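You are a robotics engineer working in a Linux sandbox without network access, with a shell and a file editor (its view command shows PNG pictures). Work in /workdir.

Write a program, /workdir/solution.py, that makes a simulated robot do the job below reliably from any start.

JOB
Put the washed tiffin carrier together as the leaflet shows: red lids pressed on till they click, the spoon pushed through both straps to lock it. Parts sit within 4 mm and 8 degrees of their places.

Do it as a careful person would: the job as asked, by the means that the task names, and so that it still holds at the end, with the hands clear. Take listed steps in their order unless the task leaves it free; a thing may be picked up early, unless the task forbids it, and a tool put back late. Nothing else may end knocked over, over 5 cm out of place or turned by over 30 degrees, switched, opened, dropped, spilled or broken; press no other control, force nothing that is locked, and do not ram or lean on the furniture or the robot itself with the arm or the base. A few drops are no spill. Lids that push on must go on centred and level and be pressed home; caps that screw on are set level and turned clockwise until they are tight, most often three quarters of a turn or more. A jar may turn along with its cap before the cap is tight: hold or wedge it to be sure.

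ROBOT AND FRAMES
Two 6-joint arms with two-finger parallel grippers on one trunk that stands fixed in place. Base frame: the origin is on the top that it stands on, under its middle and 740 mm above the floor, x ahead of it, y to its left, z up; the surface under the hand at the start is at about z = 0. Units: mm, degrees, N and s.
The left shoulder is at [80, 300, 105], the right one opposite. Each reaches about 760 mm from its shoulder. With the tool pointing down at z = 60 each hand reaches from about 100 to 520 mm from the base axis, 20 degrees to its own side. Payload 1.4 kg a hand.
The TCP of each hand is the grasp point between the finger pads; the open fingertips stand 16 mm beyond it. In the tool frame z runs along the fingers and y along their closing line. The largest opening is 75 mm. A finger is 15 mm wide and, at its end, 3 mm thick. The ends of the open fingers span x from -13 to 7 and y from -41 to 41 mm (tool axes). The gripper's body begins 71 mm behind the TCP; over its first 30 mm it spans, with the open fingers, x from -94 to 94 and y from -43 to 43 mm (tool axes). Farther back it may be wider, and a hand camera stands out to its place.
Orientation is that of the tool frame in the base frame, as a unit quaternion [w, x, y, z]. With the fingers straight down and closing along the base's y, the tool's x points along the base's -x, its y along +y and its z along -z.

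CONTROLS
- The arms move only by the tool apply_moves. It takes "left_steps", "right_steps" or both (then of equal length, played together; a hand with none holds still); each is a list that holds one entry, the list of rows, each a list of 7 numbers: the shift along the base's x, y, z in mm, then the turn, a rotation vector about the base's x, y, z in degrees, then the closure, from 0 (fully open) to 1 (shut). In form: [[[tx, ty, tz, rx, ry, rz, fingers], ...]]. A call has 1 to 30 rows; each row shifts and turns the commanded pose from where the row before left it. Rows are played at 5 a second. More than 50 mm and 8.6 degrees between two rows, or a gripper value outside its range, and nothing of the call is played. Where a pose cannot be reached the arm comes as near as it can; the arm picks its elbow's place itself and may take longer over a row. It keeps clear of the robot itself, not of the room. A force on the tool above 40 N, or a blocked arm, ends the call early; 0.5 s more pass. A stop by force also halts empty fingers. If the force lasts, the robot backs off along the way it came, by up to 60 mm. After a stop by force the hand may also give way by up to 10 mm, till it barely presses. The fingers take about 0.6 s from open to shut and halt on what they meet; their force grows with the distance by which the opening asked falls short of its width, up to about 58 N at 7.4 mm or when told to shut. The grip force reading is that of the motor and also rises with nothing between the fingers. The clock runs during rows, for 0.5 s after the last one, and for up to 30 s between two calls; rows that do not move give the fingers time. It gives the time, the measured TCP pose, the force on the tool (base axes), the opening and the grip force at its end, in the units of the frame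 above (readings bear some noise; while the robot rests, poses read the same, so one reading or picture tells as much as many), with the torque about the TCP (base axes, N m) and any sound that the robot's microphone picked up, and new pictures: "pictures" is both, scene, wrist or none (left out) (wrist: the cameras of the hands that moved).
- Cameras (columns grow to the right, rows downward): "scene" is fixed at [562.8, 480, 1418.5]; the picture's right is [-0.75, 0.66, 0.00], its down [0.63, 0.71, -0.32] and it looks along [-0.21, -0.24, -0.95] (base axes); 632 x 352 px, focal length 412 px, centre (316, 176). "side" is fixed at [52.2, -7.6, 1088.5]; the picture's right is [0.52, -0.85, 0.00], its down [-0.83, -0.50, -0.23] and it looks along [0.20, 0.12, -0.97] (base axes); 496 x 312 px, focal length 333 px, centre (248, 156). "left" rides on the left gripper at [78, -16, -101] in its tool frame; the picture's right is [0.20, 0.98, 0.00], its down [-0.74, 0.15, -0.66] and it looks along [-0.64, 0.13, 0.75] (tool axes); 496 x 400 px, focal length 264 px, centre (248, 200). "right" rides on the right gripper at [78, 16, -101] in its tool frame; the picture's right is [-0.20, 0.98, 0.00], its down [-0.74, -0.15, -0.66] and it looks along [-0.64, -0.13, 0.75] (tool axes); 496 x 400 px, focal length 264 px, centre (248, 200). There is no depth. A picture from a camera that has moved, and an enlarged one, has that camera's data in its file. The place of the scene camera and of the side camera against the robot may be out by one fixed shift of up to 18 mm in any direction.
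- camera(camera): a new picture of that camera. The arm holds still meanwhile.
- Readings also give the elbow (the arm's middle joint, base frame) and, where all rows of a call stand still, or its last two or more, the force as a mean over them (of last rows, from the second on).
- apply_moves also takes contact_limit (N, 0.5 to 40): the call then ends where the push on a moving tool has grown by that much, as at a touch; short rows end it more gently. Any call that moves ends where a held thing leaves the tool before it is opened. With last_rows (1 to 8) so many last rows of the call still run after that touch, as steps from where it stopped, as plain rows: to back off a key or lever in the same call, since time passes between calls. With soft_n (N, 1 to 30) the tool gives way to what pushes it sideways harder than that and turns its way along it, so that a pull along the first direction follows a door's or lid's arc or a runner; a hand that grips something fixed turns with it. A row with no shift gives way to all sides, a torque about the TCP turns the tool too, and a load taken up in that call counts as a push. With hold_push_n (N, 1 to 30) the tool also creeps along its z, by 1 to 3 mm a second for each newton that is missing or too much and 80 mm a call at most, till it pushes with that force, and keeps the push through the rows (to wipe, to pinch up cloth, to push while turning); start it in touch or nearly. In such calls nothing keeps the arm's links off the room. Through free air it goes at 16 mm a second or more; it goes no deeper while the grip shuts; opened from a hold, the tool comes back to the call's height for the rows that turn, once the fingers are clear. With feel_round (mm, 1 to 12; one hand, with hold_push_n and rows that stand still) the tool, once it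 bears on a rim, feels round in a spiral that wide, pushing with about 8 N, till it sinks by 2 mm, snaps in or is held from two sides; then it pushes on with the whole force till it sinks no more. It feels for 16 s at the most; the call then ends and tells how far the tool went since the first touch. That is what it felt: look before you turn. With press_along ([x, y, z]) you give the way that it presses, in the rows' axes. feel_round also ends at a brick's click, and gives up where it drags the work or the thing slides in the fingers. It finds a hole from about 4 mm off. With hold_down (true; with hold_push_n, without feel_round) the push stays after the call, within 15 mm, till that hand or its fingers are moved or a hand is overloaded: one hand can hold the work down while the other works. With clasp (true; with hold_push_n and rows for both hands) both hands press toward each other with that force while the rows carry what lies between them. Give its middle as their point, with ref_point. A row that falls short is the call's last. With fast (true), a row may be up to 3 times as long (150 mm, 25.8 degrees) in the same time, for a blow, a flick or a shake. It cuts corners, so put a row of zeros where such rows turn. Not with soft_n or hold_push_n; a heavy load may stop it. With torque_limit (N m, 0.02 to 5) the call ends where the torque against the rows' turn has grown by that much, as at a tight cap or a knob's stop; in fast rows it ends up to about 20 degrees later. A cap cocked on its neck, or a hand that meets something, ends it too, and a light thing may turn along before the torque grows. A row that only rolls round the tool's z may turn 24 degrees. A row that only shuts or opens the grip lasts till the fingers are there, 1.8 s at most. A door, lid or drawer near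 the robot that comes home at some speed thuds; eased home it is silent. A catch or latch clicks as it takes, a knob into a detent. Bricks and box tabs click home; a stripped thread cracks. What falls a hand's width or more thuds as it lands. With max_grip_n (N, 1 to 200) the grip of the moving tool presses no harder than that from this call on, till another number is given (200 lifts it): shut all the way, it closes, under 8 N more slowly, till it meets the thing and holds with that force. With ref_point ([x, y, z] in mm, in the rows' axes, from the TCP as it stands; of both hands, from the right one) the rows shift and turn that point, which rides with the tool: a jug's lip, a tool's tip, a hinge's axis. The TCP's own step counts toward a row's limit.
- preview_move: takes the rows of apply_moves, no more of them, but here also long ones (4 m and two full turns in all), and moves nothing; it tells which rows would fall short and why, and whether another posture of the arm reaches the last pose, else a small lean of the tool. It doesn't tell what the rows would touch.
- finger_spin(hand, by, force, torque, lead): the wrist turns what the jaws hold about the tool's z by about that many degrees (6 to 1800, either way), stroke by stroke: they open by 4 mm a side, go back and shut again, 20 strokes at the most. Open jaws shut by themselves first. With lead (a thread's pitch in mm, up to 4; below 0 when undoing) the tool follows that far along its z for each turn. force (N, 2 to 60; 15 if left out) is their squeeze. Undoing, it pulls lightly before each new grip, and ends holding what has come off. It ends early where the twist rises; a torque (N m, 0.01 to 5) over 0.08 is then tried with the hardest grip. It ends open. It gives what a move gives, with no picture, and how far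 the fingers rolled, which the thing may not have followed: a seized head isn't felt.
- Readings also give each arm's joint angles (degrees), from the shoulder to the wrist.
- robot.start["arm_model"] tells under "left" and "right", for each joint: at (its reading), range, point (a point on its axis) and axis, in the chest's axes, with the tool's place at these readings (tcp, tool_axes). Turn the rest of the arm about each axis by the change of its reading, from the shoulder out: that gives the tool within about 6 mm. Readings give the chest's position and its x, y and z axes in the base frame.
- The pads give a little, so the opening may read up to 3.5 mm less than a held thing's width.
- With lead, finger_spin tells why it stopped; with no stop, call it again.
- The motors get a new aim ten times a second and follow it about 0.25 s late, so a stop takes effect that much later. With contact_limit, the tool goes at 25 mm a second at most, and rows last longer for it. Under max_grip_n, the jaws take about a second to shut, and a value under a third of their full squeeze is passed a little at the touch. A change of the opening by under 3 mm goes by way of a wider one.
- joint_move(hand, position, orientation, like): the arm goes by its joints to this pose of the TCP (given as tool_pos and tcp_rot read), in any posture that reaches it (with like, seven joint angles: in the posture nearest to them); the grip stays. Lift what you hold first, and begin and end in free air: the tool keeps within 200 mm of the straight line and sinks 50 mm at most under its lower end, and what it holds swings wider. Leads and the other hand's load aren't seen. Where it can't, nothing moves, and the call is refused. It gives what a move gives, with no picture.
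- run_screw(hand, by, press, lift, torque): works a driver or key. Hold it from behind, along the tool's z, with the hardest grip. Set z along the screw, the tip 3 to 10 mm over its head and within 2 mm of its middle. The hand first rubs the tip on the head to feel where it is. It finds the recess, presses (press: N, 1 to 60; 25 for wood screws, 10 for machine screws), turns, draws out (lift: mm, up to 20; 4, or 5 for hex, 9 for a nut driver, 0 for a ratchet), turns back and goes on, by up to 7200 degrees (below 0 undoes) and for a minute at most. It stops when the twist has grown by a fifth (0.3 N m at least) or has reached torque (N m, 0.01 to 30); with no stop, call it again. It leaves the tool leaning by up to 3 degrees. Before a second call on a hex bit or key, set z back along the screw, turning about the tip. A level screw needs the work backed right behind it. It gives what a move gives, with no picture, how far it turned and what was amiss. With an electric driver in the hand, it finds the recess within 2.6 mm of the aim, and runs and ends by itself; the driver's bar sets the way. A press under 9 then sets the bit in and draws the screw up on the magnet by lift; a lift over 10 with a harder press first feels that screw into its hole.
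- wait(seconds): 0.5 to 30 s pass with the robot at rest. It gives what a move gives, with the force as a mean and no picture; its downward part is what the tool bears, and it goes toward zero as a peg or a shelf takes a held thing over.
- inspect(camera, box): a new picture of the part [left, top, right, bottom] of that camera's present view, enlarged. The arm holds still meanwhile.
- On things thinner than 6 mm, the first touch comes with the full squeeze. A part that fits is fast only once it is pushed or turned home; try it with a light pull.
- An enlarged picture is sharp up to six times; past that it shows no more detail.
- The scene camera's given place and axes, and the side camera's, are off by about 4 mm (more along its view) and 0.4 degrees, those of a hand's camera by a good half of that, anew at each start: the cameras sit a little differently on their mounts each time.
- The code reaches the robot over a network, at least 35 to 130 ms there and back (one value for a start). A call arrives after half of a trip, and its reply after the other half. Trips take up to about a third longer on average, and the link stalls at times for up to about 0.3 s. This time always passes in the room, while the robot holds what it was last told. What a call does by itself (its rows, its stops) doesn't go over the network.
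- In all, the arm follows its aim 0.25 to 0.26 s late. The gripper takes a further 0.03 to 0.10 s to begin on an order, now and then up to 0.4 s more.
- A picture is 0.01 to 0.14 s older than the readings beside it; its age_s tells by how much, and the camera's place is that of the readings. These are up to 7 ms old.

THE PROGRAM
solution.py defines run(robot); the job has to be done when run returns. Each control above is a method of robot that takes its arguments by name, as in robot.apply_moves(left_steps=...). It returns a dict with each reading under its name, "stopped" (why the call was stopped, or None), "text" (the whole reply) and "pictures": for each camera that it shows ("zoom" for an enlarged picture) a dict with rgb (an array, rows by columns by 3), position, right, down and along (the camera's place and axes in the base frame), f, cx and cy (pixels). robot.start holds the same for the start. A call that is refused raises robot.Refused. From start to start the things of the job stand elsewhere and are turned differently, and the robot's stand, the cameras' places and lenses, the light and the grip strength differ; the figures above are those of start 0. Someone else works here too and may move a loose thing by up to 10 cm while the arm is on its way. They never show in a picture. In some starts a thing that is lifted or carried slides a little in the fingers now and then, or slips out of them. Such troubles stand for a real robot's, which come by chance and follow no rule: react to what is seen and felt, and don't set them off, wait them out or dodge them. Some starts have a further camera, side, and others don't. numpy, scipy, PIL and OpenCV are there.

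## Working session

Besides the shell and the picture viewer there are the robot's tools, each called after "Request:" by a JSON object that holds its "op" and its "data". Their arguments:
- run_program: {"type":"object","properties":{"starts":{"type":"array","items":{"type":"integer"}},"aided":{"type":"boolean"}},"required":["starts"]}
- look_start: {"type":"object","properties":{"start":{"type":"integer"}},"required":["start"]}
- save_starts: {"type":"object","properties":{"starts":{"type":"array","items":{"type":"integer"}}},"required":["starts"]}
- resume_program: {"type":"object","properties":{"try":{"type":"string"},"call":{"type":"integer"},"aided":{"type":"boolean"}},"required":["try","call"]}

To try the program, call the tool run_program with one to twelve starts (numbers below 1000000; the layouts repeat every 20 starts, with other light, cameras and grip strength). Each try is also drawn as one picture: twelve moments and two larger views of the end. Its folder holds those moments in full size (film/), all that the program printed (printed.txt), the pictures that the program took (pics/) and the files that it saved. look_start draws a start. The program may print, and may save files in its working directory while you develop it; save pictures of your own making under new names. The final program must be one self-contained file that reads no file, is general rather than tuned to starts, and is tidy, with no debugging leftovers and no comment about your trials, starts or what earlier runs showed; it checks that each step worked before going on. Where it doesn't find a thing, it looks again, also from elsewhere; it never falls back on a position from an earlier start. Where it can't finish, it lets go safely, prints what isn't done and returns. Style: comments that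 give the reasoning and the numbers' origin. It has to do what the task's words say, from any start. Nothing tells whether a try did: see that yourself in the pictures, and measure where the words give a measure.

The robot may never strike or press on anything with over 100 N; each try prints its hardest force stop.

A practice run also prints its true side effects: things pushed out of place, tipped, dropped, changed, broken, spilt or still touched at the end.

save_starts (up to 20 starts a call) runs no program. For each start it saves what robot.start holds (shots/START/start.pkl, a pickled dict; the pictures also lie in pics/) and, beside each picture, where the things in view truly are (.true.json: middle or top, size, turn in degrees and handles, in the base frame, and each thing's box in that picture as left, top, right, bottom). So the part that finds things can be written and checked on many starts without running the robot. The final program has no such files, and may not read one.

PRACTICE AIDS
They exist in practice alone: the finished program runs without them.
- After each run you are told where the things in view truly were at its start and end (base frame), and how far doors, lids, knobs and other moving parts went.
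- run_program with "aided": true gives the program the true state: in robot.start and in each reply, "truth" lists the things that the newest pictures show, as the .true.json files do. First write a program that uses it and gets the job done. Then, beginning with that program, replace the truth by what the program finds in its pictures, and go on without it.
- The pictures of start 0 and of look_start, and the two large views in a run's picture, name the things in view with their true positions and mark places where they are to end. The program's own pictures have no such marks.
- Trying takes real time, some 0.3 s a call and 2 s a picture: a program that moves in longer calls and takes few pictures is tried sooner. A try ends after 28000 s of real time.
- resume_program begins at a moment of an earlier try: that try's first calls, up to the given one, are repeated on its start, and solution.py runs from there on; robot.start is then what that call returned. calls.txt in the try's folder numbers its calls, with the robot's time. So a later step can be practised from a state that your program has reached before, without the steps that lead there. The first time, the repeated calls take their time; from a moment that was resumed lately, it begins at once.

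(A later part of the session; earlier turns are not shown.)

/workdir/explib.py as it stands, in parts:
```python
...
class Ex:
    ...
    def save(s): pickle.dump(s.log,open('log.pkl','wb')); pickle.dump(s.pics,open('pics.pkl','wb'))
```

Request:
{"op": "run_program", "data": {"starts": [138,143,145,146,147,150,152,154,157,159]}}

```text
start 138: the program ran to its end; ended at 1778 s after 1448 calls; force stops 0; side effects: none; picture: runs/040_start138/film.png
truly, at the start (base frame, mm): tiffin frame middle [350.0, 150.0, 92.0], turned -90.0 degrees; two-well tin middle [290.0, 330.0, 28.0], turned -50.0 degrees; pickle pot middle [92.0, 95.0, 15.0], turned -108.0 degrees; pickle pot middle [45.0, -101.0, 15.0], turned 11.0 degrees; two-well tin middle [290.0, 490.0, 28.0], turned -50.0 degrees; pickle pot middle [117.0, -33.0, 15.0], turned -163.0 degrees; pickle pot middle [367.0, -394.0, 15.0], turned -77.0 degrees; deep grooved tin middle [450.0, 330.0, 33.0], turned -50.0 degrees; long divider middle [495.0, -180.0, 18.0], turned -90.0 degrees; short divider middle [445.0, -180.0, 18.0], turned -90.0 degrees; flat inner lid middle [468.0, -25.0, 11.0], turned -90.0 degrees; black-knobbed lid middle [450.0, 490.0, 15.0], turned -90.0 degrees; carrying handle middle [340.0, -287.0, 32.0], turned 0.0 degrees; locking spoon middle [235.0, -90.0, 14.0], turned -90.0 degrees; pickle pot lid middle [306.0, -49.0, 9.0], turned -153.0 degrees; pickle pot lid middle [300.0, -176.0, 9.0], turned -171.0 degrees
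truly, at the end (base frame, mm): tiffin frame middle [351.0, 147.0, 92.0], turned -96.0 degrees; two-well tin middle [353.0, 147.0, 124.0], turned -95.0 degrees; pickle pot middle [382.0, 142.0, 118.0], turned 48.0 degrees; pickle pot middle [382.0, 143.0, 23.0], turned -168.0 degrees; two-well tin middle [352.0, 147.0, 28.0], turned -95.0 degrees; pickle pot middle [322.0, 149.0, 23.0], turned -173.0 degrees; pickle pot middle [323.0, 149.0, 119.0], turned 128.0 degrees; deep grooved tin middle [352.0, 147.0, 76.0], turned -95.0 degrees; long divider middle [353.0, 147.0, 66.0], turned -95.0 degrees; short divider middle [353.0, 147.0, 66.0], turned -5.0 degrees; flat inner lid middle [354.0, 146.0, 87.0], turned -29.0 degrees; black-knobbed lid middle [352.0, 147.0, 152.0], turned -150.0 degrees; carrying handle middle [352.0, 148.0, 191.0], turned 83.0 degrees; locking spoon middle [350.0, 134.0, 167.0], turned -97.0 degrees; pickle pot lid middle [322.0, 149.0, 36.0], turned -105.0 degrees; pickle pot lid middle [382.0, 143.0, 36.0], turned -135.0 degrees
Amiss: the handle has slipped out of the fingers.
Amiss: the spoon sticks on its way in.
The tiffin carrier is put together and locked.

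start 143: the program ran to its end; ended at 1772 s after 1365 calls; force stops 0; side effects: none; picture: runs/040_start143/film.png
truly, at the start (base frame, mm): tiffin frame middle [229.0, 152.0, 92.0], turned 3.0 degrees; two-well tin middle [290.0, 330.0, 28.0], turned -50.0 degrees; pickle pot middle [579.0, -146.0, 15.0], turned -58.0 degrees; pickle pot middle [586.0, -272.0, 15.0], turned 15.0 degrees; two-well tin middle [290.0, 490.0, 28.0], turned -50.0 degrees; pickle pot middle [57.0, -89.0, 15.0], turned 162.0 degrees; pickle pot middle [494.0, -279.0, 19.0], turned 7.0 degrees; deep grooved tin middle [450.0, 330.0, 33.0], turned -50.0 degrees; long divider middle [495.0, -180.0, 18.0], turned -90.0 degrees; short divider middle [445.0, -180.0, 18.0], turned -90.0 degrees; flat inner lid middle [468.0, -25.0, 11.0], turned -90.0 degrees; black-knobbed lid middle [450.0, 490.0, 15.0], turned -90.0 degrees; carrying handle middle [336.0, -362.0, 28.0], turned 169.0 degrees; locking spoon middle [235.0, -90.0, 14.0], turned -90.0 degrees; pickle pot lid middle [475.0, 125.0, 5.0], turned 172.0 degrees; pickle pot lid middle [319.0, 24.0, 9.0], turned 104.0 degrees
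truly, at the end (base frame, mm): tiffin frame middle [250.0, 159.0, 92.0], turned 90.0 degrees; two-well tin middle [251.0, 158.0, 124.0], turned -90.0 degrees; pickle pot middle [282.0, 158.0, 119.0], turned -63.0 degrees; pickle pot middle [221.0, 159.0, 118.0], turned 57.0 degrees; two-well tin middle [251.0, 158.0, 28.0], turned -91.0 degrees; pickle pot middle [281.0, 157.0, 23.0], turned -35.0 degrees; pickle pot middle [222.0, 158.0, 23.0], turned -46.0 degrees; deep grooved tin middle [252.0, 159.0, 76.0], turned -90.0 degrees; long divider middle [252.0, 158.0, 66.0], turned -90.0 degrees; short divider middle [252.0, 158.0, 66.0], turned 0.0 degrees; flat inner lid middle [253.0, 159.0, 87.0], turned -108.0 degrees; black-knobbed lid middle [252.0, 159.0, 152.0], turned -156.0 degrees; carrying handle middle [250.0, 160.0, 191.0], turned -90.0 degrees; locking spoon middle [251.0, 147.0, 167.0], turned -90.0 degrees; pickle pot lid middle [221.0, 159.0, 132.0], turned -143.0 degrees; pickle pot lid middle [282.0, 158.0, 132.0], turned 23.0 degrees
Amiss: the knobbed lid isn't where it was.
The tiffin carrier is put together and locked.

start 145: the program ran to its end; ended at 1869 s after 1523 calls; force stops 0; side effects: none; picture: runs/040_start145/film.png
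truly, at the start (base frame, mm): tiffin frame middle [304.0, 150.0, 92.0], turned -5.0 degrees; two-well tin middle [290.0, 330.0, 28.0], turned -50.0 degrees; pickle pot middle [379.0, -168.0, 19.0], turned 105.0 degrees; pickle pot middle [236.0, -242.0, 19.0], turned -33.0 degrees; two-well tin middle [290.0, 490.0, 28.0], turned -50.0 degrees; pickle pot middle [258.0, -382.0, 15.0], turned 10.0 degrees; pickle pot middle [452.0, -45.0, 19.0], turned -56.0 degrees; deep grooved tin middle [467.0, 315.0, 33.0], turned 94.0 degrees; long divider middle [495.0, -180.0, 18.0], turned -90.0 degrees; short divider middle [445.0, -180.0, 18.0], turned -90.0 degrees; flat inner lid middle [591.0, -148.0, 7.0], turned -85.0 degrees; black-knobbed lid middle [450.0, 490.0, 15.0], turned -90.0 degrees; carrying handle middle [364.0, -271.0, 32.0], turned -176.0 degrees; locking spoon middle [235.0, -90.0, 14.0], turned -90.0 degrees; pickle pot lid middle [161.0, 53.0, 5.0], turned -97.0 degrees; pickle pot lid middle [442.0, 97.0, 5.0], turned 167.0 degrees
truly, at the end (base frame, mm): tiffin frame middle [352.0, 151.0, 92.0], turned 93.0 degrees; two-well tin middle [352.0, 150.0, 124.0], turned -85.0 degrees; pickle pot middle [382.0, 152.0, 119.0], turned -172.0 degrees; pickle pot middle [382.0, 151.0, 23.0], turned 72.0 degrees; two-well tin middle [352.0, 150.0, 28.0], turned -87.0 degrees; pickle pot middle [323.0, 147.0, 118.0], turned -122.0 degrees; pickle pot middle [322.0, 148.0, 23.0], turned -95.0 degrees; deep grooved tin middle [352.0, 150.0, 76.0], turned 93.0 degrees; long divider middle [352.0, 150.0, 66.0], turned -87.0 degrees; short divider middle [353.0, 150.0, 66.0], turned 3.0 degrees; flat inner lid middle [354.0, 151.0, 87.0], turned 8.0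 degrees; black-knobbed lid middle [352.0, 151.0, 152.0], turned -152.0 degrees; carrying handle middle [351.0, 150.0, 191.0], turned -88.0 degrees; locking spoon middle [352.0, 140.0, 168.0], turned -86.0 degrees; pickle pot lid middle [382.0, 152.0, 132.0], turned -75.0 degrees; pickle pot lid middle [323.0, 147.0, 132.0], turned -111.0 degrees
Amiss: the frame isn't where it was.
Amiss: the right hand doesn't get to where it is sent.
The tiffin carrier is put together and locked.

start 146: the program ran to its end; ended at 1878 s after 1547 calls; force stops 0; side effects: none; picture: runs/040_start146/film.png
truly, at the start (base frame, mm): tiffin frame middle [350.0, 150.0, 92.0], turned -90.0 degrees; two-well tin middle [290.0, 330.0, 28.0], turned -50.0 degrees; pickle pot middle [382.0, -149.0, 19.0], turned 89.0 degrees; pickle pot middle [212.0, 179.0, 15.0], turned 25.0 degrees; two-well tin middle [290.0, 490.0, 28.0], turned -50.0 degrees; pickle pot middle [106.0, 63.0, 15.0], turned 37.0 degrees; pickle pot middle [136.0, -34.0, 15.0], turned -17.0 degrees; deep grooved tin middle [450.0, 330.0, 33.0], turned -50.0 degrees; long divider middle [495.0, -180.0, 18.0], turned -90.0 degrees; short divider middle [445.0, -180.0, 18.0], turned -90.0 degrees; flat inner lid middle [468.0, -25.0, 11.0], turned -90.0 degrees; black-knobbed lid middle [450.0, 490.0, 15.0], turned -90.0 degrees; carrying handle middle [297.0, -384.0, 28.0], turned 20.0 degrees; locking spoon middle [235.0, -90.0, 14.0], turned -90.0 degrees; pickle pot lid middle [368.0, 15.0, 9.0], turned -90.0 degrees; pickle pot lid middle [339.0, -68.0, 9.0], turned 13.0 degrees
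truly, at the end (base frame, mm): tiffin frame middle [351.0, 149.0, 92.0], turned -90.0 degrees; two-well tin middle [353.0, 148.0, 124.0], turned -90.0 degrees; pickle pot middle [382.0, 147.0, 119.0], turned 166.0 degrees; pickle pot middle [323.0, 147.0, 23.0], turned 29.0 degrees; two-well tin middle [352.0, 149.0, 28.0], turned -90.0 degrees; pickle pot middle [323.0, 147.0, 119.0], turned 127.0 degrees; pickle pot middle [381.0, 149.0, 23.0], turned -36.0 degrees; deep grooved tin middle [352.0, 148.0, 76.0], turned -90.0 degrees; long divider middle [352.0, 148.0, 66.0], turned -90.0 degrees; flat inner lid middle [353.0, 149.0, 87.0], turned -97.0 degrees; black-knobbed lid middle [354.0, 149.0, 152.0], turned -132.0 degrees; carrying handle middle [352.0, 150.0, 191.0], turned 90.0 degrees; locking spoon middle [352.0, 136.0, 167.0], turned -90.0 degrees; pickle pot lid middle [382.0, 148.0, 132.0], turned -131.0 degrees; pickle pot lid middle [323.0, 147.0, 36.0], turned 66.0 degrees; pickle pot lid middle [381.0, 149.0, 36.0], turned -18.0 degrees
Amiss: the long divider doesn't go into its place.
Amiss: the long divider sits badly in the hand.
The tiffin carrier is put together and locked.

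start 147: the program ran to its end; ended at 1608 s after 1201 calls; force stops 0; side effects: none; picture: runs/040_start147/film.png
truly, at the start (base frame, mm): tiffin frame middle [282.0, 1.0, 92.0], turned -89.0 degrees; two-well tin middle [240.0, 180.0, 28.0], turned -50.0 degrees; pickle pot middle [130.0, -42.0, 15.0], turned 19.0 degrees; pickle pot middle [245.0, -213.0, 19.0], turned -90.0 degrees; two-well tin middle [240.0, 340.0, 28.0], turned -50.0 degrees; pickle pot middle [89.0, -147.0, 15.0], turned 17.0 degrees; pickle pot middle [569.0, -273.0, 15.0], turned -119.0 degrees; deep grooved tin middle [400.0, 180.0, 33.0], turned -50.0 degrees; long divider middle [445.0, -330.0, 18.0], turned -90.0 degrees; short divider middle [395.0, -330.0, 18.0], turned -90.0 degrees; flat inner lid middle [418.0, -175.0, 11.0], turned -90.0 degrees; black-knobbed lid middle [400.0, 340.0, 15.0], turned -90.0 degrees; carrying handle middle [352.0, -522.0, 28.0], turned -177.0 degrees; locking spoon middle [185.0, -240.0, 14.0], turned -90.0 degrees; pickle pot lid middle [261.0, -135.0, 9.0], turned -22.0 degrees; pickle pot lid middle [1.0, -139.0, 5.0], turned -10.0 degrees
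truly, at the end (base frame, mm): tiffin frame middle [330.0, -2.0, 92.0], turned -90.0 degrees; two-well tin middle [332.0, -2.0, 28.0], turned -90.0 degrees; pickle pot middle [362.0, -2.0, 23.0], turned -11.0 degrees; pickle pot middle [361.0, 0.0, 119.0], turned -168.0 degrees; two-well tin middle [332.0, -2.0, 124.0], turned -90.0 degrees; pickle pot middle [303.0, 0.0, 23.0], turned -26.0 degrees; pickle pot middle [303.0, -1.0, 118.0], turned -111.0 degrees; deep grooved tin middle [332.0, -2.0, 76.0], turned -90.0 degrees; long divider middle [331.0, -2.0, 66.0], turned -90.0 degrees; short divider middle [332.0, -1.0, 66.0], turned 180.0 degrees; flat inner lid middle [333.0, -1.0, 87.0], turned -121.0 degrees; black-knobbed lid middle [331.0, -3.0, 152.0], turned -168.0 degrees; carrying handle middle [330.0, -3.0, 191.0], turned -91.0 degrees; locking spoon middle [331.0, -16.0, 167.0], turned -90.0 degrees; pickle pot lid middle [361.0, 0.0, 132.0], turned -64.0 degrees; pickle pot lid middle [362.0, -2.0, 36.0], turned 127.0 degrees
Amiss: the long divider has slid too far in the hand.
The tiffin carrier is put together and locked.

start 150: the program ran to its end; ended at 1668 s after 1315 calls; force stops 0; side effects: none; picture: runs/040_start150/film.png
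truly, at the start (base frame, mm): tiffin frame middle [350.0, 150.0, 92.0], turned -90.0 degrees; two-well tin middle [290.0, 330.0, 28.0], turned -50.0 degrees; pickle pot middle [366.0, -134.0, 19.0], turned -12.0 degrees; pickle pot middle [204.0, 133.0, 15.0], turned -44.0 degrees; two-well tin middle [290.0, 490.0, 28.0], turned -50.0 degrees; pickle pot middle [62.0, -159.0, 15.0], turned 35.0 degrees; pickle pot middle [295.0, -219.0, 19.0], turned -90.0 degrees; deep grooved tin middle [450.0, 330.0, 33.0], turned -50.0 degrees; long divider middle [495.0, -180.0, 18.0], turned -90.0 degrees; short divider middle [445.0, -180.0, 18.0], turned -90.0 degrees; flat inner lid middle [468.0, -25.0, 11.0], turned -90.0 degrees; black-knobbed lid middle [450.0, 490.0, 15.0], turned -90.0 degrees; carrying handle middle [340.0, -287.0, 32.0], turned 0.0 degrees; locking spoon middle [235.0, -90.0, 14.0], turned -90.0 degrees; pickle pot lid middle [648.0, -118.0, 5.0], turned -14.0 degrees; pickle pot lid middle [314.0, -6.0, 9.0], turned -163.0 degrees
truly, at the end (base frame, mm): tiffin frame middle [350.0, 150.0, 92.0], turned -90.0 degrees; two-well tin middle [352.0, 149.0, 124.0], turned -90.0 degrees; pickle pot middle [324.0, 147.0, 118.0], turned -20.0 degrees; pickle pot middle [381.0, 148.0, 23.0], turned -38.0 degrees; two-well tin middle [351.0, 149.0, 28.0], turned -90.0 degrees; pickle pot middle [321.0, 148.0, 23.0], turned -67.0 degrees; pickle pot middle [382.0, 148.0, 119.0], turned 0.0 degrees; deep grooved tin middle [351.0, 149.0, 76.0], turned -90.0 degrees; long divider middle [352.0, 150.0, 66.0], turned -90.0 degrees; short divider middle [352.0, 149.0, 66.0], turned 0.0 degrees; flat inner lid middle [352.0, 149.0, 87.0], turned -120.0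 degrees; black-knobbed lid middle [351.0, 149.0, 152.0], turned -144.0 degrees; carrying handle middle [350.0, 150.0, 191.0], turned 90.0 degrees; locking spoon middle [350.0, 138.0, 167.0], turned -90.0 degrees; pickle pot lid middle [324.0, 147.0, 132.0], turned -7.0 degrees; pickle pot lid middle [381.0, 148.0, 36.0], turned -169.0 degrees
Amiss: the right arm can't reach that far.
The tiffin carrier is put together and locked.

start 152: the program ran to its end; ended at 1809 s after 1443 calls; force stops 0; side effects: none; picture: runs/040_start152/film.png
truly, at the start (base frame, mm): tiffin frame middle [392.0, 146.0, 92.0], turned -180.0 degrees; two-well tin middle [290.0, 330.0, 28.0], turned -50.0 degrees; pickle pot middle [83.0, -89.0, 15.0], turned 23.0 degrees; pickle pot middle [158.0, -221.0, 15.0], turned 171.0 degrees; two-well tin middle [290.0, 490.0, 28.0], turned -50.0 degrees; pickle pot middle [243.0, -288.0, 19.0], turned 18.0 degrees; pickle pot middle [376.0, -190.0, 19.0], turned -107.0 degrees; deep grooved tin middle [450.0, 330.0, 33.0], turned -50.0 degrees; long divider middle [495.0, -180.0, 18.0], turned -90.0 degrees; short divider middle [445.0, -180.0, 18.0], turned -90.0 degrees; flat inner lid middle [468.0, -25.0, 11.0], turned -90.0 degrees; black-knobbed lid middle [450.0, 490.0, 15.0], turned -90.0 degrees; carrying handle middle [369.0, -364.0, 28.0], turned -11.0 degrees; locking spoon middle [235.0, -90.0, 14.0], turned -90.0 degrees; pickle pot lid middle [120.0, 123.0, 5.0], turned 32.0 degrees; pickle pot lid middle [308.0, -61.0, 9.0], turned 67.0 degrees
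truly, at the end (base frame, mm): tiffin frame middle [270.0, 140.0, 92.0], turned -90.0 degrees; two-well tin middle [270.0, 140.0, 124.0], turned -90.0 degrees; pickle pot middle [300.0, 139.0, 23.0], turned -174.0 degrees; pickle pot middle [241.0, 139.0, 23.0], turned 178.0 degrees; two-well tin middle [271.0, 140.0, 28.0], turned -90.0 degrees; pickle pot middle [239.0, 140.0, 119.0], turned 10.0 degrees; pickle pot middle [300.0, 140.0, 118.0], turned -30.0 degrees; deep grooved tin middle [269.0, 141.0, 76.0], turned -89.0 degrees; flat inner lid middle [271.0, 140.0, 87.0], turned -23.0 degrees; black-knobbed lid middle [270.0, 140.0, 152.0], turned -156.0 degrees; carrying handle middle [269.0, 139.0, 191.0], turned 89.0 degrees; locking spoon middle [268.0, 128.0, 167.0], turned -90.0 degrees; pickle pot lid middle [241.0, 139.0, 36.0], turned 74.0 degrees; pickle pot lid middle [300.0, 139.0, 36.0], turned 169.0 degrees; pickle pot lid middle [300.0, 139.0, 132.0], turned -117.0 degrees; pickle pot lid middle [239.0, 140.0, 132.0], turned 127.0 degrees
The tiffin carrier is put together and locked.

start 154: the program ran to its end; ended at 1841 s after 1394 calls; force stops 0; side effects: none; picture: runs/040_start154/film.png
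truly, at the start (base frame, mm): tiffin frame middle [337.0, 147.0, 92.0], turned -93.0 degrees; two-well tin middle [290.0, 330.0, 28.0], turned -50.0 degrees; pickle pot middle [475.0, 155.0, 15.0], turned -89.0 degrees; pickle pot middle [337.0, -274.0, 19.0], turned -160.0 degrees; two-well tin middle [290.0, 490.0, 28.0], turned -50.0 degrees; pickle pot middle [575.0, -196.0, 15.0], turned -145.0 degrees; pickle pot middle [258.0, -271.0, 19.0], turned -55.0 degrees; deep grooved tin middle [450.0, 330.0, 33.0], turned -50.0 degrees; long divider middle [495.0, -180.0, 18.0], turned -90.0 degrees; short divider middle [445.0, -180.0, 18.0], turned -90.0 degrees; flat inner lid middle [468.0, -25.0, 11.0], turned -90.0 degrees; black-knobbed lid middle [450.0, 490.0, 15.0], turned -90.0 degrees; carrying handle middle [144.0, -80.0, 28.0], turned 61.0 degrees; locking spoon middle [235.0, -90.0, 14.0], turned -90.0 degrees; pickle pot lid middle [102.0, 125.0, 5.0], turned 166.0 degrees; pickle pot lid middle [360.0, -144.0, 9.0], turned 118.0 degrees
truly, at the end (base frame, mm): tiffin frame middle [336.0, 146.0, 92.0], turned -94.0 degrees; two-well tin middle [337.0, 145.0, 124.0], turned -93.0 degrees; pickle pot middle [367.0, 144.0, 23.0], turned -87.0 degrees; pickle pot middle [367.0, 143.0, 119.0], turned -102.0 degrees; two-well tin middle [337.0, 145.0, 28.0], turned -93.0 degrees; pickle pot middle [308.0, 147.0, 23.0], turned 6.0 degrees; deep grooved tin middle [337.0, 145.0, 76.0], turned -94.0 degrees; short divider middle [337.0, 145.0, 66.0], turned -3.0 degrees; flat inner lid middle [339.0, 146.0, 87.0], turned -74.0 degrees; black-knobbed lid middle [337.0, 144.0, 152.0], turned -148.0 degrees; carrying handle middle [337.0, 147.0, 191.0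], turned 86.0 degrees; locking spoon middle [335.0, 134.0, 167.0], turned -94.0 degrees; pickle pot lid middle [367.0, 144.0, 36.0], turned -51.0 degrees; pickle pot lid middle [308.0, 147.0, 36.0], turned -167.0 degrees; pickle pot lid middle [307.0, 147.0, 132.0], turned -4.0 degrees; pickle pot lid middle [367.0, 143.0, 132.0], turned -84.0 degrees
Amiss: the left hand doesn't get to where it is sent.
The tiffin carrier is put together and locked.

start 157: the program ran to its end; ended at 1417 s after 1125 calls; force stops 0; side effects: none; picture: runs/040_start157/film.png
truly, at the start (base frame, mm): tiffin frame middle [300.0, 0.0, 92.0], turned -90.0 degrees; two-well tin middle [240.0, 180.0, 28.0], turned -50.0 degrees; pickle pot middle [307.0, -127.0, 19.0], turned -90.0 degrees; pickle pot middle [100.0, -29.0, 15.0], turned 98.0 degrees; two-well tin middle [236.0, 358.0, 28.0], turned 176.0 degrees; pickle pot middle [197.0, -380.0, 19.0], turned -2.0 degrees; pickle pot middle [-37.0, -191.0, 15.0], turned 170.0 degrees; deep grooved tin middle [400.0, 180.0, 33.0], turned -50.0 degrees; long divider middle [445.0, -330.0, 18.0], turned -90.0 degrees; short divider middle [395.0, -330.0, 18.0], turned -90.0 degrees; flat inner lid middle [418.0, -175.0, 11.0], turned -90.0 degrees; black-knobbed lid middle [400.0, 340.0, 15.0], turned -90.0 degrees; carrying handle middle [392.0, -432.0, 32.0], turned 172.0 degrees; locking spoon middle [185.0, -240.0, 14.0], turned -90.0 degrees; pickle pot lid middle [-20.0, -107.0, 5.0], turned 31.0 degrees; pickle pot lid middle [272.0, -210.0, 9.0], turned -44.0 degrees
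truly, at the end (base frame, mm): tiffin frame middle [300.0, 0.0, 92.0], turned -90.0 degrees; two-well tin middle [301.0, -1.0, 28.0], turned -90.0 degrees; pickle pot middle [331.0, -2.0, 119.0], turned -179.0 degrees; pickle pot middle [272.0, -2.0, 23.0], turned 80.0 degrees; two-well tin middle [301.0, -2.0, 124.0], turned 89.0 degrees; pickle pot middle [331.0, -2.0, 23.0], turned -33.0 degrees; pickle pot middle [272.0, -1.0, 118.0], turned 128.0 degrees; deep grooved tin middle [302.0, -2.0, 76.0], turned -90.0 degrees; flat inner lid middle [304.0, -3.0, 87.0], turned -35.0 degrees; black-knobbed lid middle [302.0, -2.0, 152.0], turned -157.0 degrees; carrying handle middle [301.0, 0.0, 191.0], turned -90.0 degrees; locking spoon middle [300.0, -14.0, 167.0], turned -90.0 degrees; pickle pot lid middle [272.0, -2.0, 36.0], turned -180.0 degrees; pickle pot lid middle [331.0, -2.0, 36.0], turned 22.0 degrees; pickle pot lid middle [331.0, -1.0, 132.0], turned -178.0 degrees; pickle pot lid middle [272.0, -1.0, 132.0], turned -63.0 degrees
Amiss: the red lid isn't where it was.
The tiffin carrier is put together and locked.

start 159: the program ran to its end; ended at 1623 s after 1256 calls; force stops 0; side effects: none; picture: runs/040_start159/film.png
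truly, at the start (base frame, mm): tiffin frame middle [300.0, 0.0, 92.0], turned -90.0 degrees; two-well tin middle [240.0, 180.0, 28.0], turned -50.0 degrees; pickle pot middle [130.0, -162.0, 15.0], turned 180.0 degrees; pickle pot middle [267.0, -139.0, 19.0], turned 32.0 degrees; two-well tin middle [240.0, 340.0, 28.0], turned -50.0 degrees; pickle pot middle [344.0, -381.0, 19.0], turned 77.0 degrees; pickle pot middle [251.0, -428.0, 19.0], turned 177.0 degrees; deep grooved tin middle [400.0, 180.0, 33.0], turned -50.0 degrees; long divider middle [445.0, -330.0, 18.0], turned -90.0 degrees; short divider middle [395.0, -330.0, 18.0], turned -90.0 degrees; flat inner lid middle [378.0, -186.0, 11.0], turned -167.0 degrees; black-knobbed lid middle [400.0, 340.0, 15.0], turned -90.0 degrees; carrying handle middle [234.0, -522.0, 28.0], turned 9.0 degrees; locking spoon middle [185.0, -240.0, 14.0], turned -90.0 degrees; pickle pot lid middle [449.0, -441.0, 9.0], turned -153.0 degrees; pickle pot lid middle [549.0, -306.0, 5.0], turned 96.0 degrees
truly, at the end (base frame, mm): tiffin frame middle [300.0, 0.0, 92.0], turned -90.0 degrees; two-well tin middle [300.0, 1.0, 28.0], turned -91.0 degrees; pickle pot middle [329.0, 1.0, 118.0], turned -20.0 degrees; pickle pot middle [329.0, 2.0, 23.0], turned 13.0 degrees; two-well tin middle [300.0, 1.0, 124.0], turned -92.0 degrees; pickle pot middle [270.0, 3.0, 23.0], turned 82.0 degrees; pickle pot middle [271.0, 2.0, 119.0], turned -167.0 degrees; deep grooved tin middle [300.0, 1.0, 76.0], turned -91.0 degrees; flat inner lid middle [301.0, 2.0, 87.0], turned -162.0 degrees; black-knobbed lid middle [300.0, 0.0, 152.0], turned 179.0 degrees; carrying handle middle [300.0, 0.0, 191.0], turned 89.0 degrees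; locking spoon middle [301.0, -13.0, 167.0], turned -91.0 degrees; pickle pot lid middle [271.0, 2.0, 132.0], turned -88.0 degrees; pickle pot lid middle [329.0, 2.0, 36.0], turned 77.0 degrees; pickle pot lid middle [329.0, 1.0, 132.0], turned -6.0 degrees; pickle pot lid middle [270.0, 3.0, 36.0], turned -109.0 degrees
Amiss: the two-well tin has slid too far in the hand.
Amiss: the two-well tin sits badly in the hand.
Amiss: the knobbed lid has slipped out of the fingers.
The tiffin carrier is put together and locked.
```

```bash
cd /workdir && cmp solution.py tmp/solution_run040.py && echo same && wc -l solution.py && python3 -m py_compile solution.py && echo compiles && ls runs | grep '^040'
```

```text
same
2903 solution.py
compiles
040_start138
040_start143
040_start145
040_start146
040_start147
040_start150
040_start152
040_start154
040_start157
040_start159
```

View /workdir/runs/040_start138/film.png

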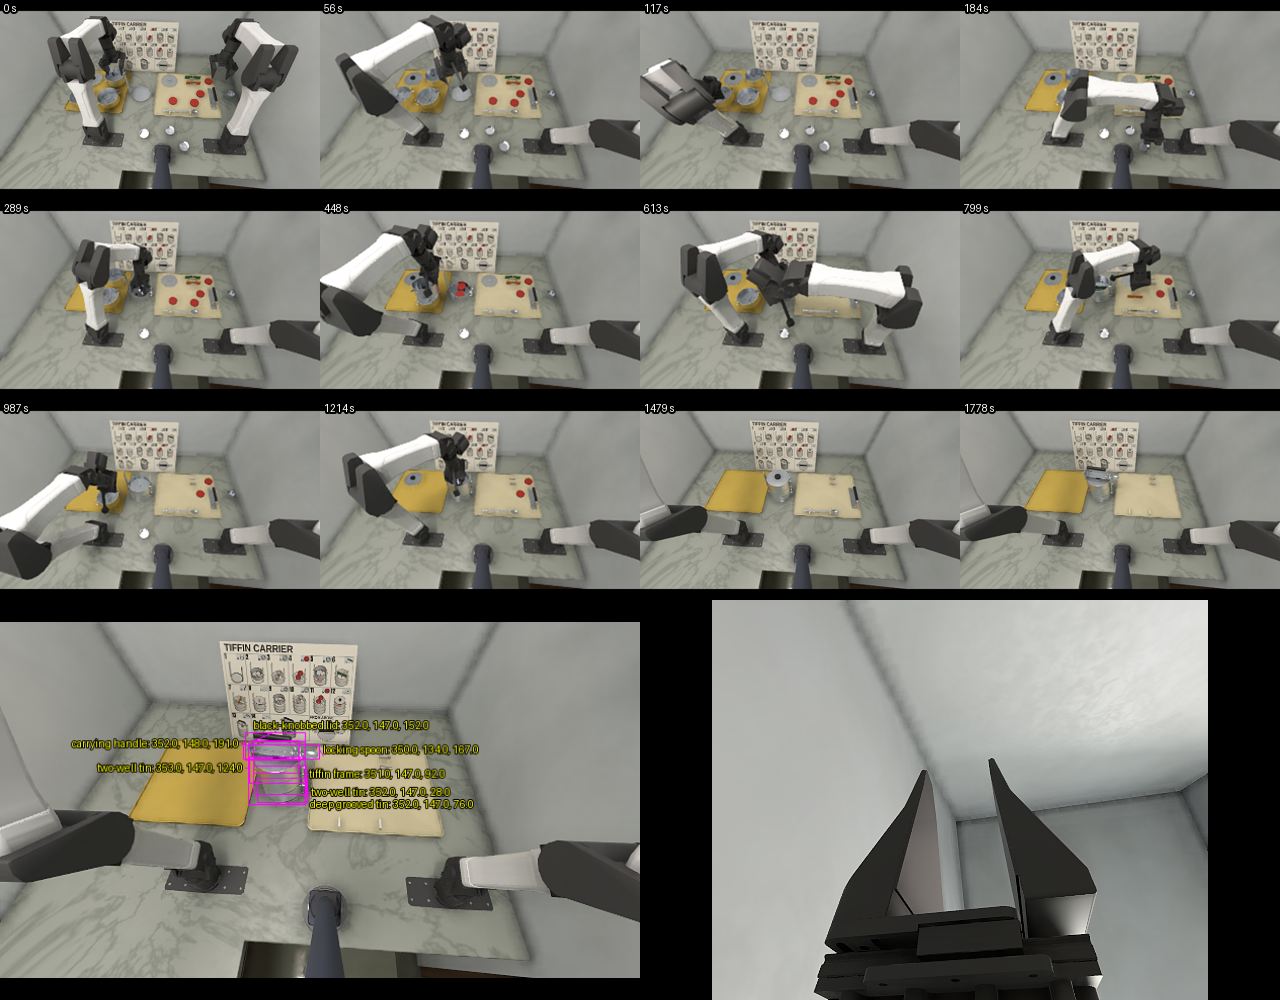

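View /workdir/runs/040_start159/film.png

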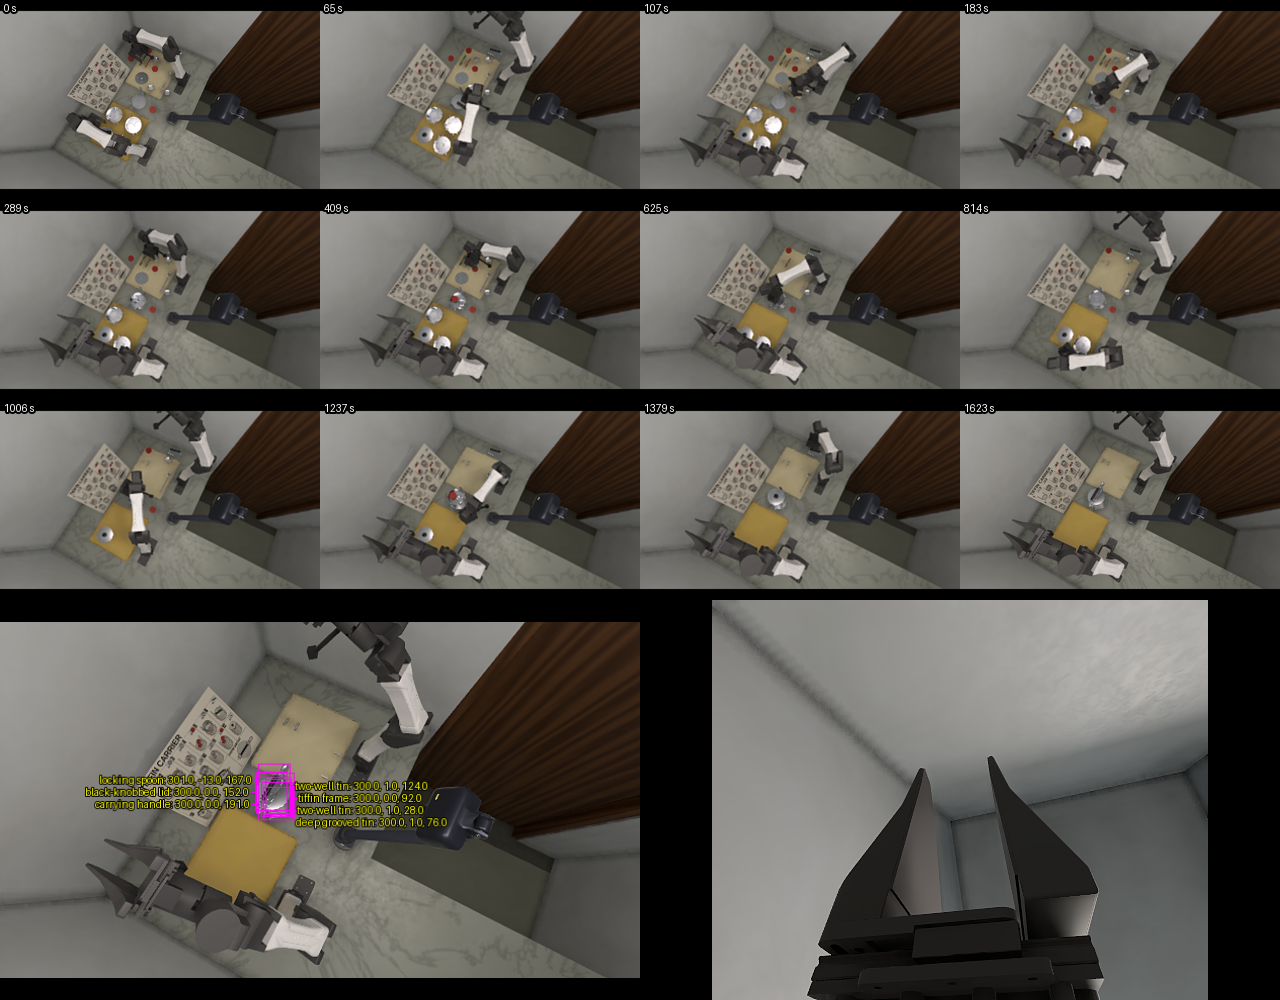

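```bash
cd /workdir && for s in 138 143 145 146 147 150 152 154 157 159; do echo "=== $s"; cat runs/040_start$s/printed.txt | head -30; done; ls runs/040_start147 | head -20
```

```text
=== 138
Amiss: the handle has slipped out of the fingers.
Amiss: the spoon sticks on its way in.
The tiffin carrier is put together and locked.
=== 143
Amiss: the knobbed lid isn't where it was.
The tiffin carrier is put together and locked.
=== 145
Amiss: the frame isn't where it was.
Amiss: the right hand doesn't get to where it is sent.
The tiffin carrier is put together and locked.
=== 146
Amiss: the long divider doesn't go into its place.
Amiss: the long divider sits badly in the hand.
The tiffin carrier is put together and locked.
=== 147
Amiss: the long divider has slid too far in the hand.
The tiffin carrier is put together and locked.
=== 150
Amiss: the right arm can't reach that far.
The tiffin carrier is put together and locked.
=== 152
The tiffin carrier is put together and locked.
=== 154
Amiss: the left hand doesn't get to where it is sent.
The tiffin carrier is put together and locked.
=== 157
Amiss: the red lid isn't where it was.
The tiffin carrier is put together and locked.
=== 159
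Amiss: the two-well tin has slid too far in the hand.
Amiss: the two-well tin sits badly in the hand.
Amiss: the knobbed lid has slipped out of the fingers.
The tiffin carrier is put together and locked.
calls.txt
film
film.png
pics
printed.txt
solution.py
```

View /workdir/runs/040_start147/film.png

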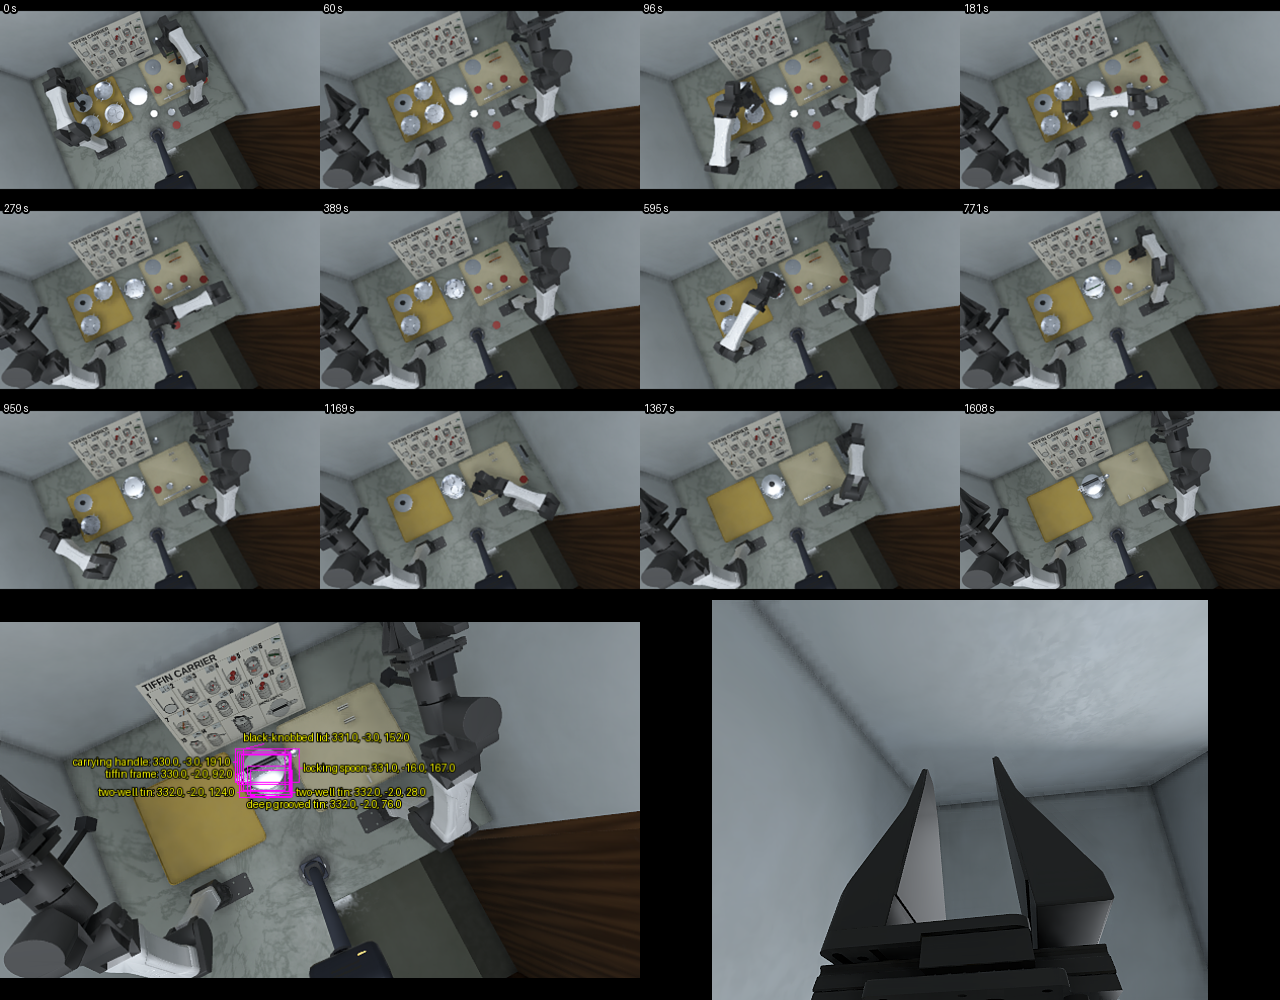

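```bash
cd /workdir && head -c 600 runs/040_start147/calls.txt; echo; echo ...; sed -n 30,130p runs/040_start147/calls.txt | cut -c1-200
```

```text
1 4.9 s apply_moves
2 9.5 s apply_moves
3 13.6 s apply_moves
4 13.8 s camera
5 13.9 s inspect
6 14.1 s inspect
7 14.2 s inspect
8 14.4 s inspect
9 14.5 s inspect
10 14.7 s inspect
11 14.8 s inspect
12 15.0 s inspect
13 15.1 s inspect
14 15.3 s inspect
15 15.5 s inspect
16 15.6 s inspect
17 32.9 s apply_moves
18 36.9 s apply_moves
19 38.0 s wait
20 38.2 s camera
21 41.8 s apply_moves
22 42.9 s wait
23 43.1 s camera
24 48.4 s apply_moves
25 49.6 s wait
26 49.7 s camera
27 54.0 s apply_moves
28 55.1 s wait
29 55.3 s camera
30 60.3 s apply_moves
31 64.4 s apply_moves
32 65.6 s wait
33 65.7 s camer
...
30 60.3 s apply_moves
31 64.4 s apply_moves
32 65.6 s wait
33 65.7 s camera
34 69.5 s apply_moves
35 70.6 s wait
36 70.8 s camera
37 77.8 s apply_moves
38 79.0 s wait
39 79.1 s camera
40 83.3 s apply_moves
41 84.4 s wait
42 84.6 s camera
43 89.9 s apply_moves
44 94.4 s apply_moves
45 95.5 s wait
46 95.7 s inspect
47 100.2 s apply_moves
48 119.5 s apply_moves
49 120.6 s wait
50 120.8 s inspect
51 122.6 s apply_moves
52 124.0 s apply_moves
53 125.2 s wait
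54 125.3 s camera
55 126.4 s apply_moves
56 127.5 s apply_moves
57 128.5 s apply_moves
58 129.7 s wait
59 129.8 s camera
60 131.2 s apply_moves
61 132.4 s apply_moves
62 133.6 s apply_moves
63 134.7 s apply_moves
64 135.5 s apply_moves
65 136.8 s apply_moves
66 138.3 s apply_moves
67 139.9 s apply_moves
68 141.1 s wait
69 141.2 s camera
70 142.9 s apply_moves
71 144.1 s wait
72 144.2 s camera
73 145.5 s apply_moves
74 146.9 s apply_moves
75 148.3 s apply_moves
76 149.7 s apply_moves
77 150.8 s wait
78 151.0 s camera
79 152.1 s apply_moves
80 153.0 s apply_moves
81 153.8 s apply_moves
82 154.7 s apply_moves
83 155.5 s apply_moves
84 156.5 s apply_moves
85 157.8 s apply_moves
86 159.2 s apply_moves
87 160.7 s apply_moves
88 164.3 s apply_moves
89 165.5 s wait
90 165.6 s camera
91 170.7 s apply_moves
92 175.8 s apply_moves
93 177.2 s apply_moves
94 178.3 s wait
95 178.5 s camera
96 179.5 s apply_moves
97 180.7 s apply_moves
98 181.8 s apply_moves
99 183.1 s apply_moves
100 184.2 s wait
101 184.4 s camera
102 185.4 s apply_moves
103 186.6 s apply_moves
104 187.7 s apply_moves
105 188.6 s apply_moves
106 189.9 s apply_moves
107 191.3 s apply_moves
108 193.0 s apply_moves
109 194.2 s wait
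110 194.4 s camera
111 201.8 s apply_moves
112 203.0 s wait
113 203.1 s inspect
114 207.7 s apply_moves
115 208.8 s wait
116 209.0 s camera
117 210.2 s apply_moves
118 211.4 s apply_moves
119 212.5 s wait
120 212.7 s camera
121 213.7 s apply_moves
122 214.6 s apply_moves
123 215.4 s apply_moves
124 216.3 s apply_moves
125 217.2 s apply_moves
126 218.0 s apply_moves
127 219.1 s apply_moves
128 220.2 s apply_moves
129 221.4 s wait
130 221.5 s camera
```

```bash
cd /workdir && grep -n "def " solution.py | grep -i -E "frame|site|room|rehears" 
```

```text
48:def shifted(frame, shift):
55:def nudged(frame, step):
66:def inverse(frame):
70:def carry(frame, points):
78:def yaw_of(frame):
82:def lean_of(frame):
162:def joint_room(joints):
271:    def __init__(self, solid, frame):
351:    def include(self, other, frame=np.eye(4)):
411:def frame_shape():
590:def room_shape():
1114:    def room(self, joints):
2047:def levelled(frame):
2082:    def __init__(self, kind, base, offset, gates, room, rise=HOVER, guide=None, yaw=0.0, early=0.0, swerve=0.0):
2660:    def ease_later(self, part, frame):
2729:def follow_leaflet(frame, put):
2833:    def rehearse(self, place, tolls, watched):
2853:    def site_frame(self):
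2884:    def assemble(self, frame):
```

```bash
cd /workdir && sed -n 2825,2903p solution.py; ls runs/040_start147/pics | sed -n 20,45p
```

```text
            arm.shunned.clear()
        return part

    def learn_arm(self, arm):
        marks = self.known(FRAME) + [part for part in self.parts if part.kind in (TWO_WELL_TIN, GROOVED_TIN)]
        self.rest(self.other(arm))
        self.calibrate(arm, marks)

    def rehearse(self, place, tolls, watched):
        """What the hardest step would lack if the frame stood at this place. `tolls` holds one for each kind and arm."""
        def put(seat):
            if seat.kind in tolls:
                eases = np.array([self.rate_seat(arm, seat, seat.kind.grips) - seat.kind.costs - toll
                                  for arm, toll in zip(self.arms, tolls[seat.kind])])
                lacks.append(AMPLE * (seat.kind is not LONG_DIVIDER) - eases.max())  # it passes close by a strap anywhere
                if watched and seat.focus is not None and max(lacks) < AMPLE:
                    hand, seat.choice, grip = np.unravel_index(np.argmax(eases), eases.shape)
                    seat.hold = inverse(seat.kind.grips[grip])
                    seat.part = Part(seat.kind, self.arms[hand].tool, seat.hold)
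                    lacks.append(AMPLE * (self.watch_post(self.arms[hand], seat) is None))
            self.parts.append(Part(seat.kind, seat.base, inverse(seat.base.pose) @ seat.pose @ seat.on_way(seat.way, 0)))
            return self.parts[-1]

        real, self.parts, lacks = self.parts, [Part(FRAME, None, place)], [0.0]
        follow_leaflet(self.parts[0], put)
        self.parts = real
        return max(lacks)

    def site_frame(self):
        """Leave the frame where it stands, unless a later step would be hard or out of reach there."""
        def lack_at(place):
            """An arm's reach ends abruptly, so the steps also have to be possible a little to each side."""
            lack = self.rehearse(place, tolls, True)
            for shift in LEEWAY * np.vstack([np.eye(2, 3), -np.eye(2, 3)]):
                if lack < AMPLE:
                    lack = max(lack, min(self.rehearse(shifted(place, shift), tolls, False) - AMPLE / 2, AMPLE))
            return lack

        self.put_down()
        frame, tolls = self.known(FRAME)[0], {}
        looker = self.arms[int(frame.place[1] < 0)]
        self.look_over(looker, frame, REST)  # a fixed camera's find may be off by more than the leeway
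        self.rest(looker)
        # Small parts are easily passed from hand to hand; for a large one there may be no room on the table.
        for kind in (TWO_WELL_TIN, GROOVED_TIN, KNOB_LID, LONG_DIVIDER, SHORT_DIVIDER, HANDLE, SPOON):
            takes = self.rate_picks(self.known(kind)[0]).max(axis=(1, 2)) > 0
            tolls[kind] = np.where(takes, 0, 6 if kind.circle else 0.5)
        lack = lack_at(frame.pose)
        if lack > AMPLE / 2:
            self.move_aside(frame, lack_at, lack - 1.5)
        self.site = frame.place.copy()
        return frame

    def prepare(self):
        self.survey(THINGS)
        for arm in self.arms:
            self.persist(self.learn_arm, arm)
        return self.persist(self.site_frame)

    def assemble(self, frame):
        follow_leaflet(frame, self.put)
        for arm in self.arms:
            self.rest(arm)

    def give_up(self):
        """Leave the hands empty and clear, as far as that can be done."""
        for step in (self.clear_hands, self.put_down, *[functools.partial(self.rest, arm) for arm in self.arms]):
            with contextlib.suppress(Trouble):
                step()


def run(robot):
    job = Job(robot)
    try:
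        job.assemble(job.prepare())
        print("The tiffin carrier is put together and locked.")
    except Exception as reason:  # whatever it is, the hands must not be left among the things
        job.give_up()
        print(f"Not done, because {reason}. Still to be put in: {', '.join(kind.name for kind in job.undone) or 'nothing'}.")
010_zoom.png
011_zoom.json
011_zoom.png
012_zoom.json
012_zoom.png
013_zoom.json
013_zoom.png
014_zoom.json
014_zoom.png
015_zoom.json
015_zoom.png
016_zoom.json
016_zoom.png
017_zoom.json
017_zoom.png
023_left.json
023_left.png
026_left.json
026_left.png
031_left.json
031_left.png
035_left.json
035_left.png
041_right.json
041_right.png
045_right.json
```

```bash
cd /workdir && ls runs/040_start147/pics | grep png | sed -n 18,36p; python3 - <<'E'
from PIL import Image, ImageDraw
import glob,os
fs=[f for f in sorted(glob.glob('runs/040_start147/pics/*.png')) if 55<=int(os.path.basename(f).split('_')[0])<=110]
fs=fs[:12]
W,H=372,300
im=Image.new('RGB',(W*4,H*3))
for i,f in enumerate(fs):
    t=Image.open(f).convert('RGB').resize((W,H)); ImageDraw.Draw(t).text((4,4),os.path.basename(f),fill=(255,255,0)); im.paste(t,((i%4)*W,(i//4)*H))
im.save('tmp/check147.png')
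E
```

```text
023_left.png
026_left.png
031_left.png
035_left.png
041_right.png
045_right.png
049_right.png
053_right.png
059_zoom.png
064_zoom.png
068_left.png
074_left.png
086_left.png
089_left.png
096_left.png
1002_left.png
1009_left.png
1021_left.png
1024_zoom.png
```

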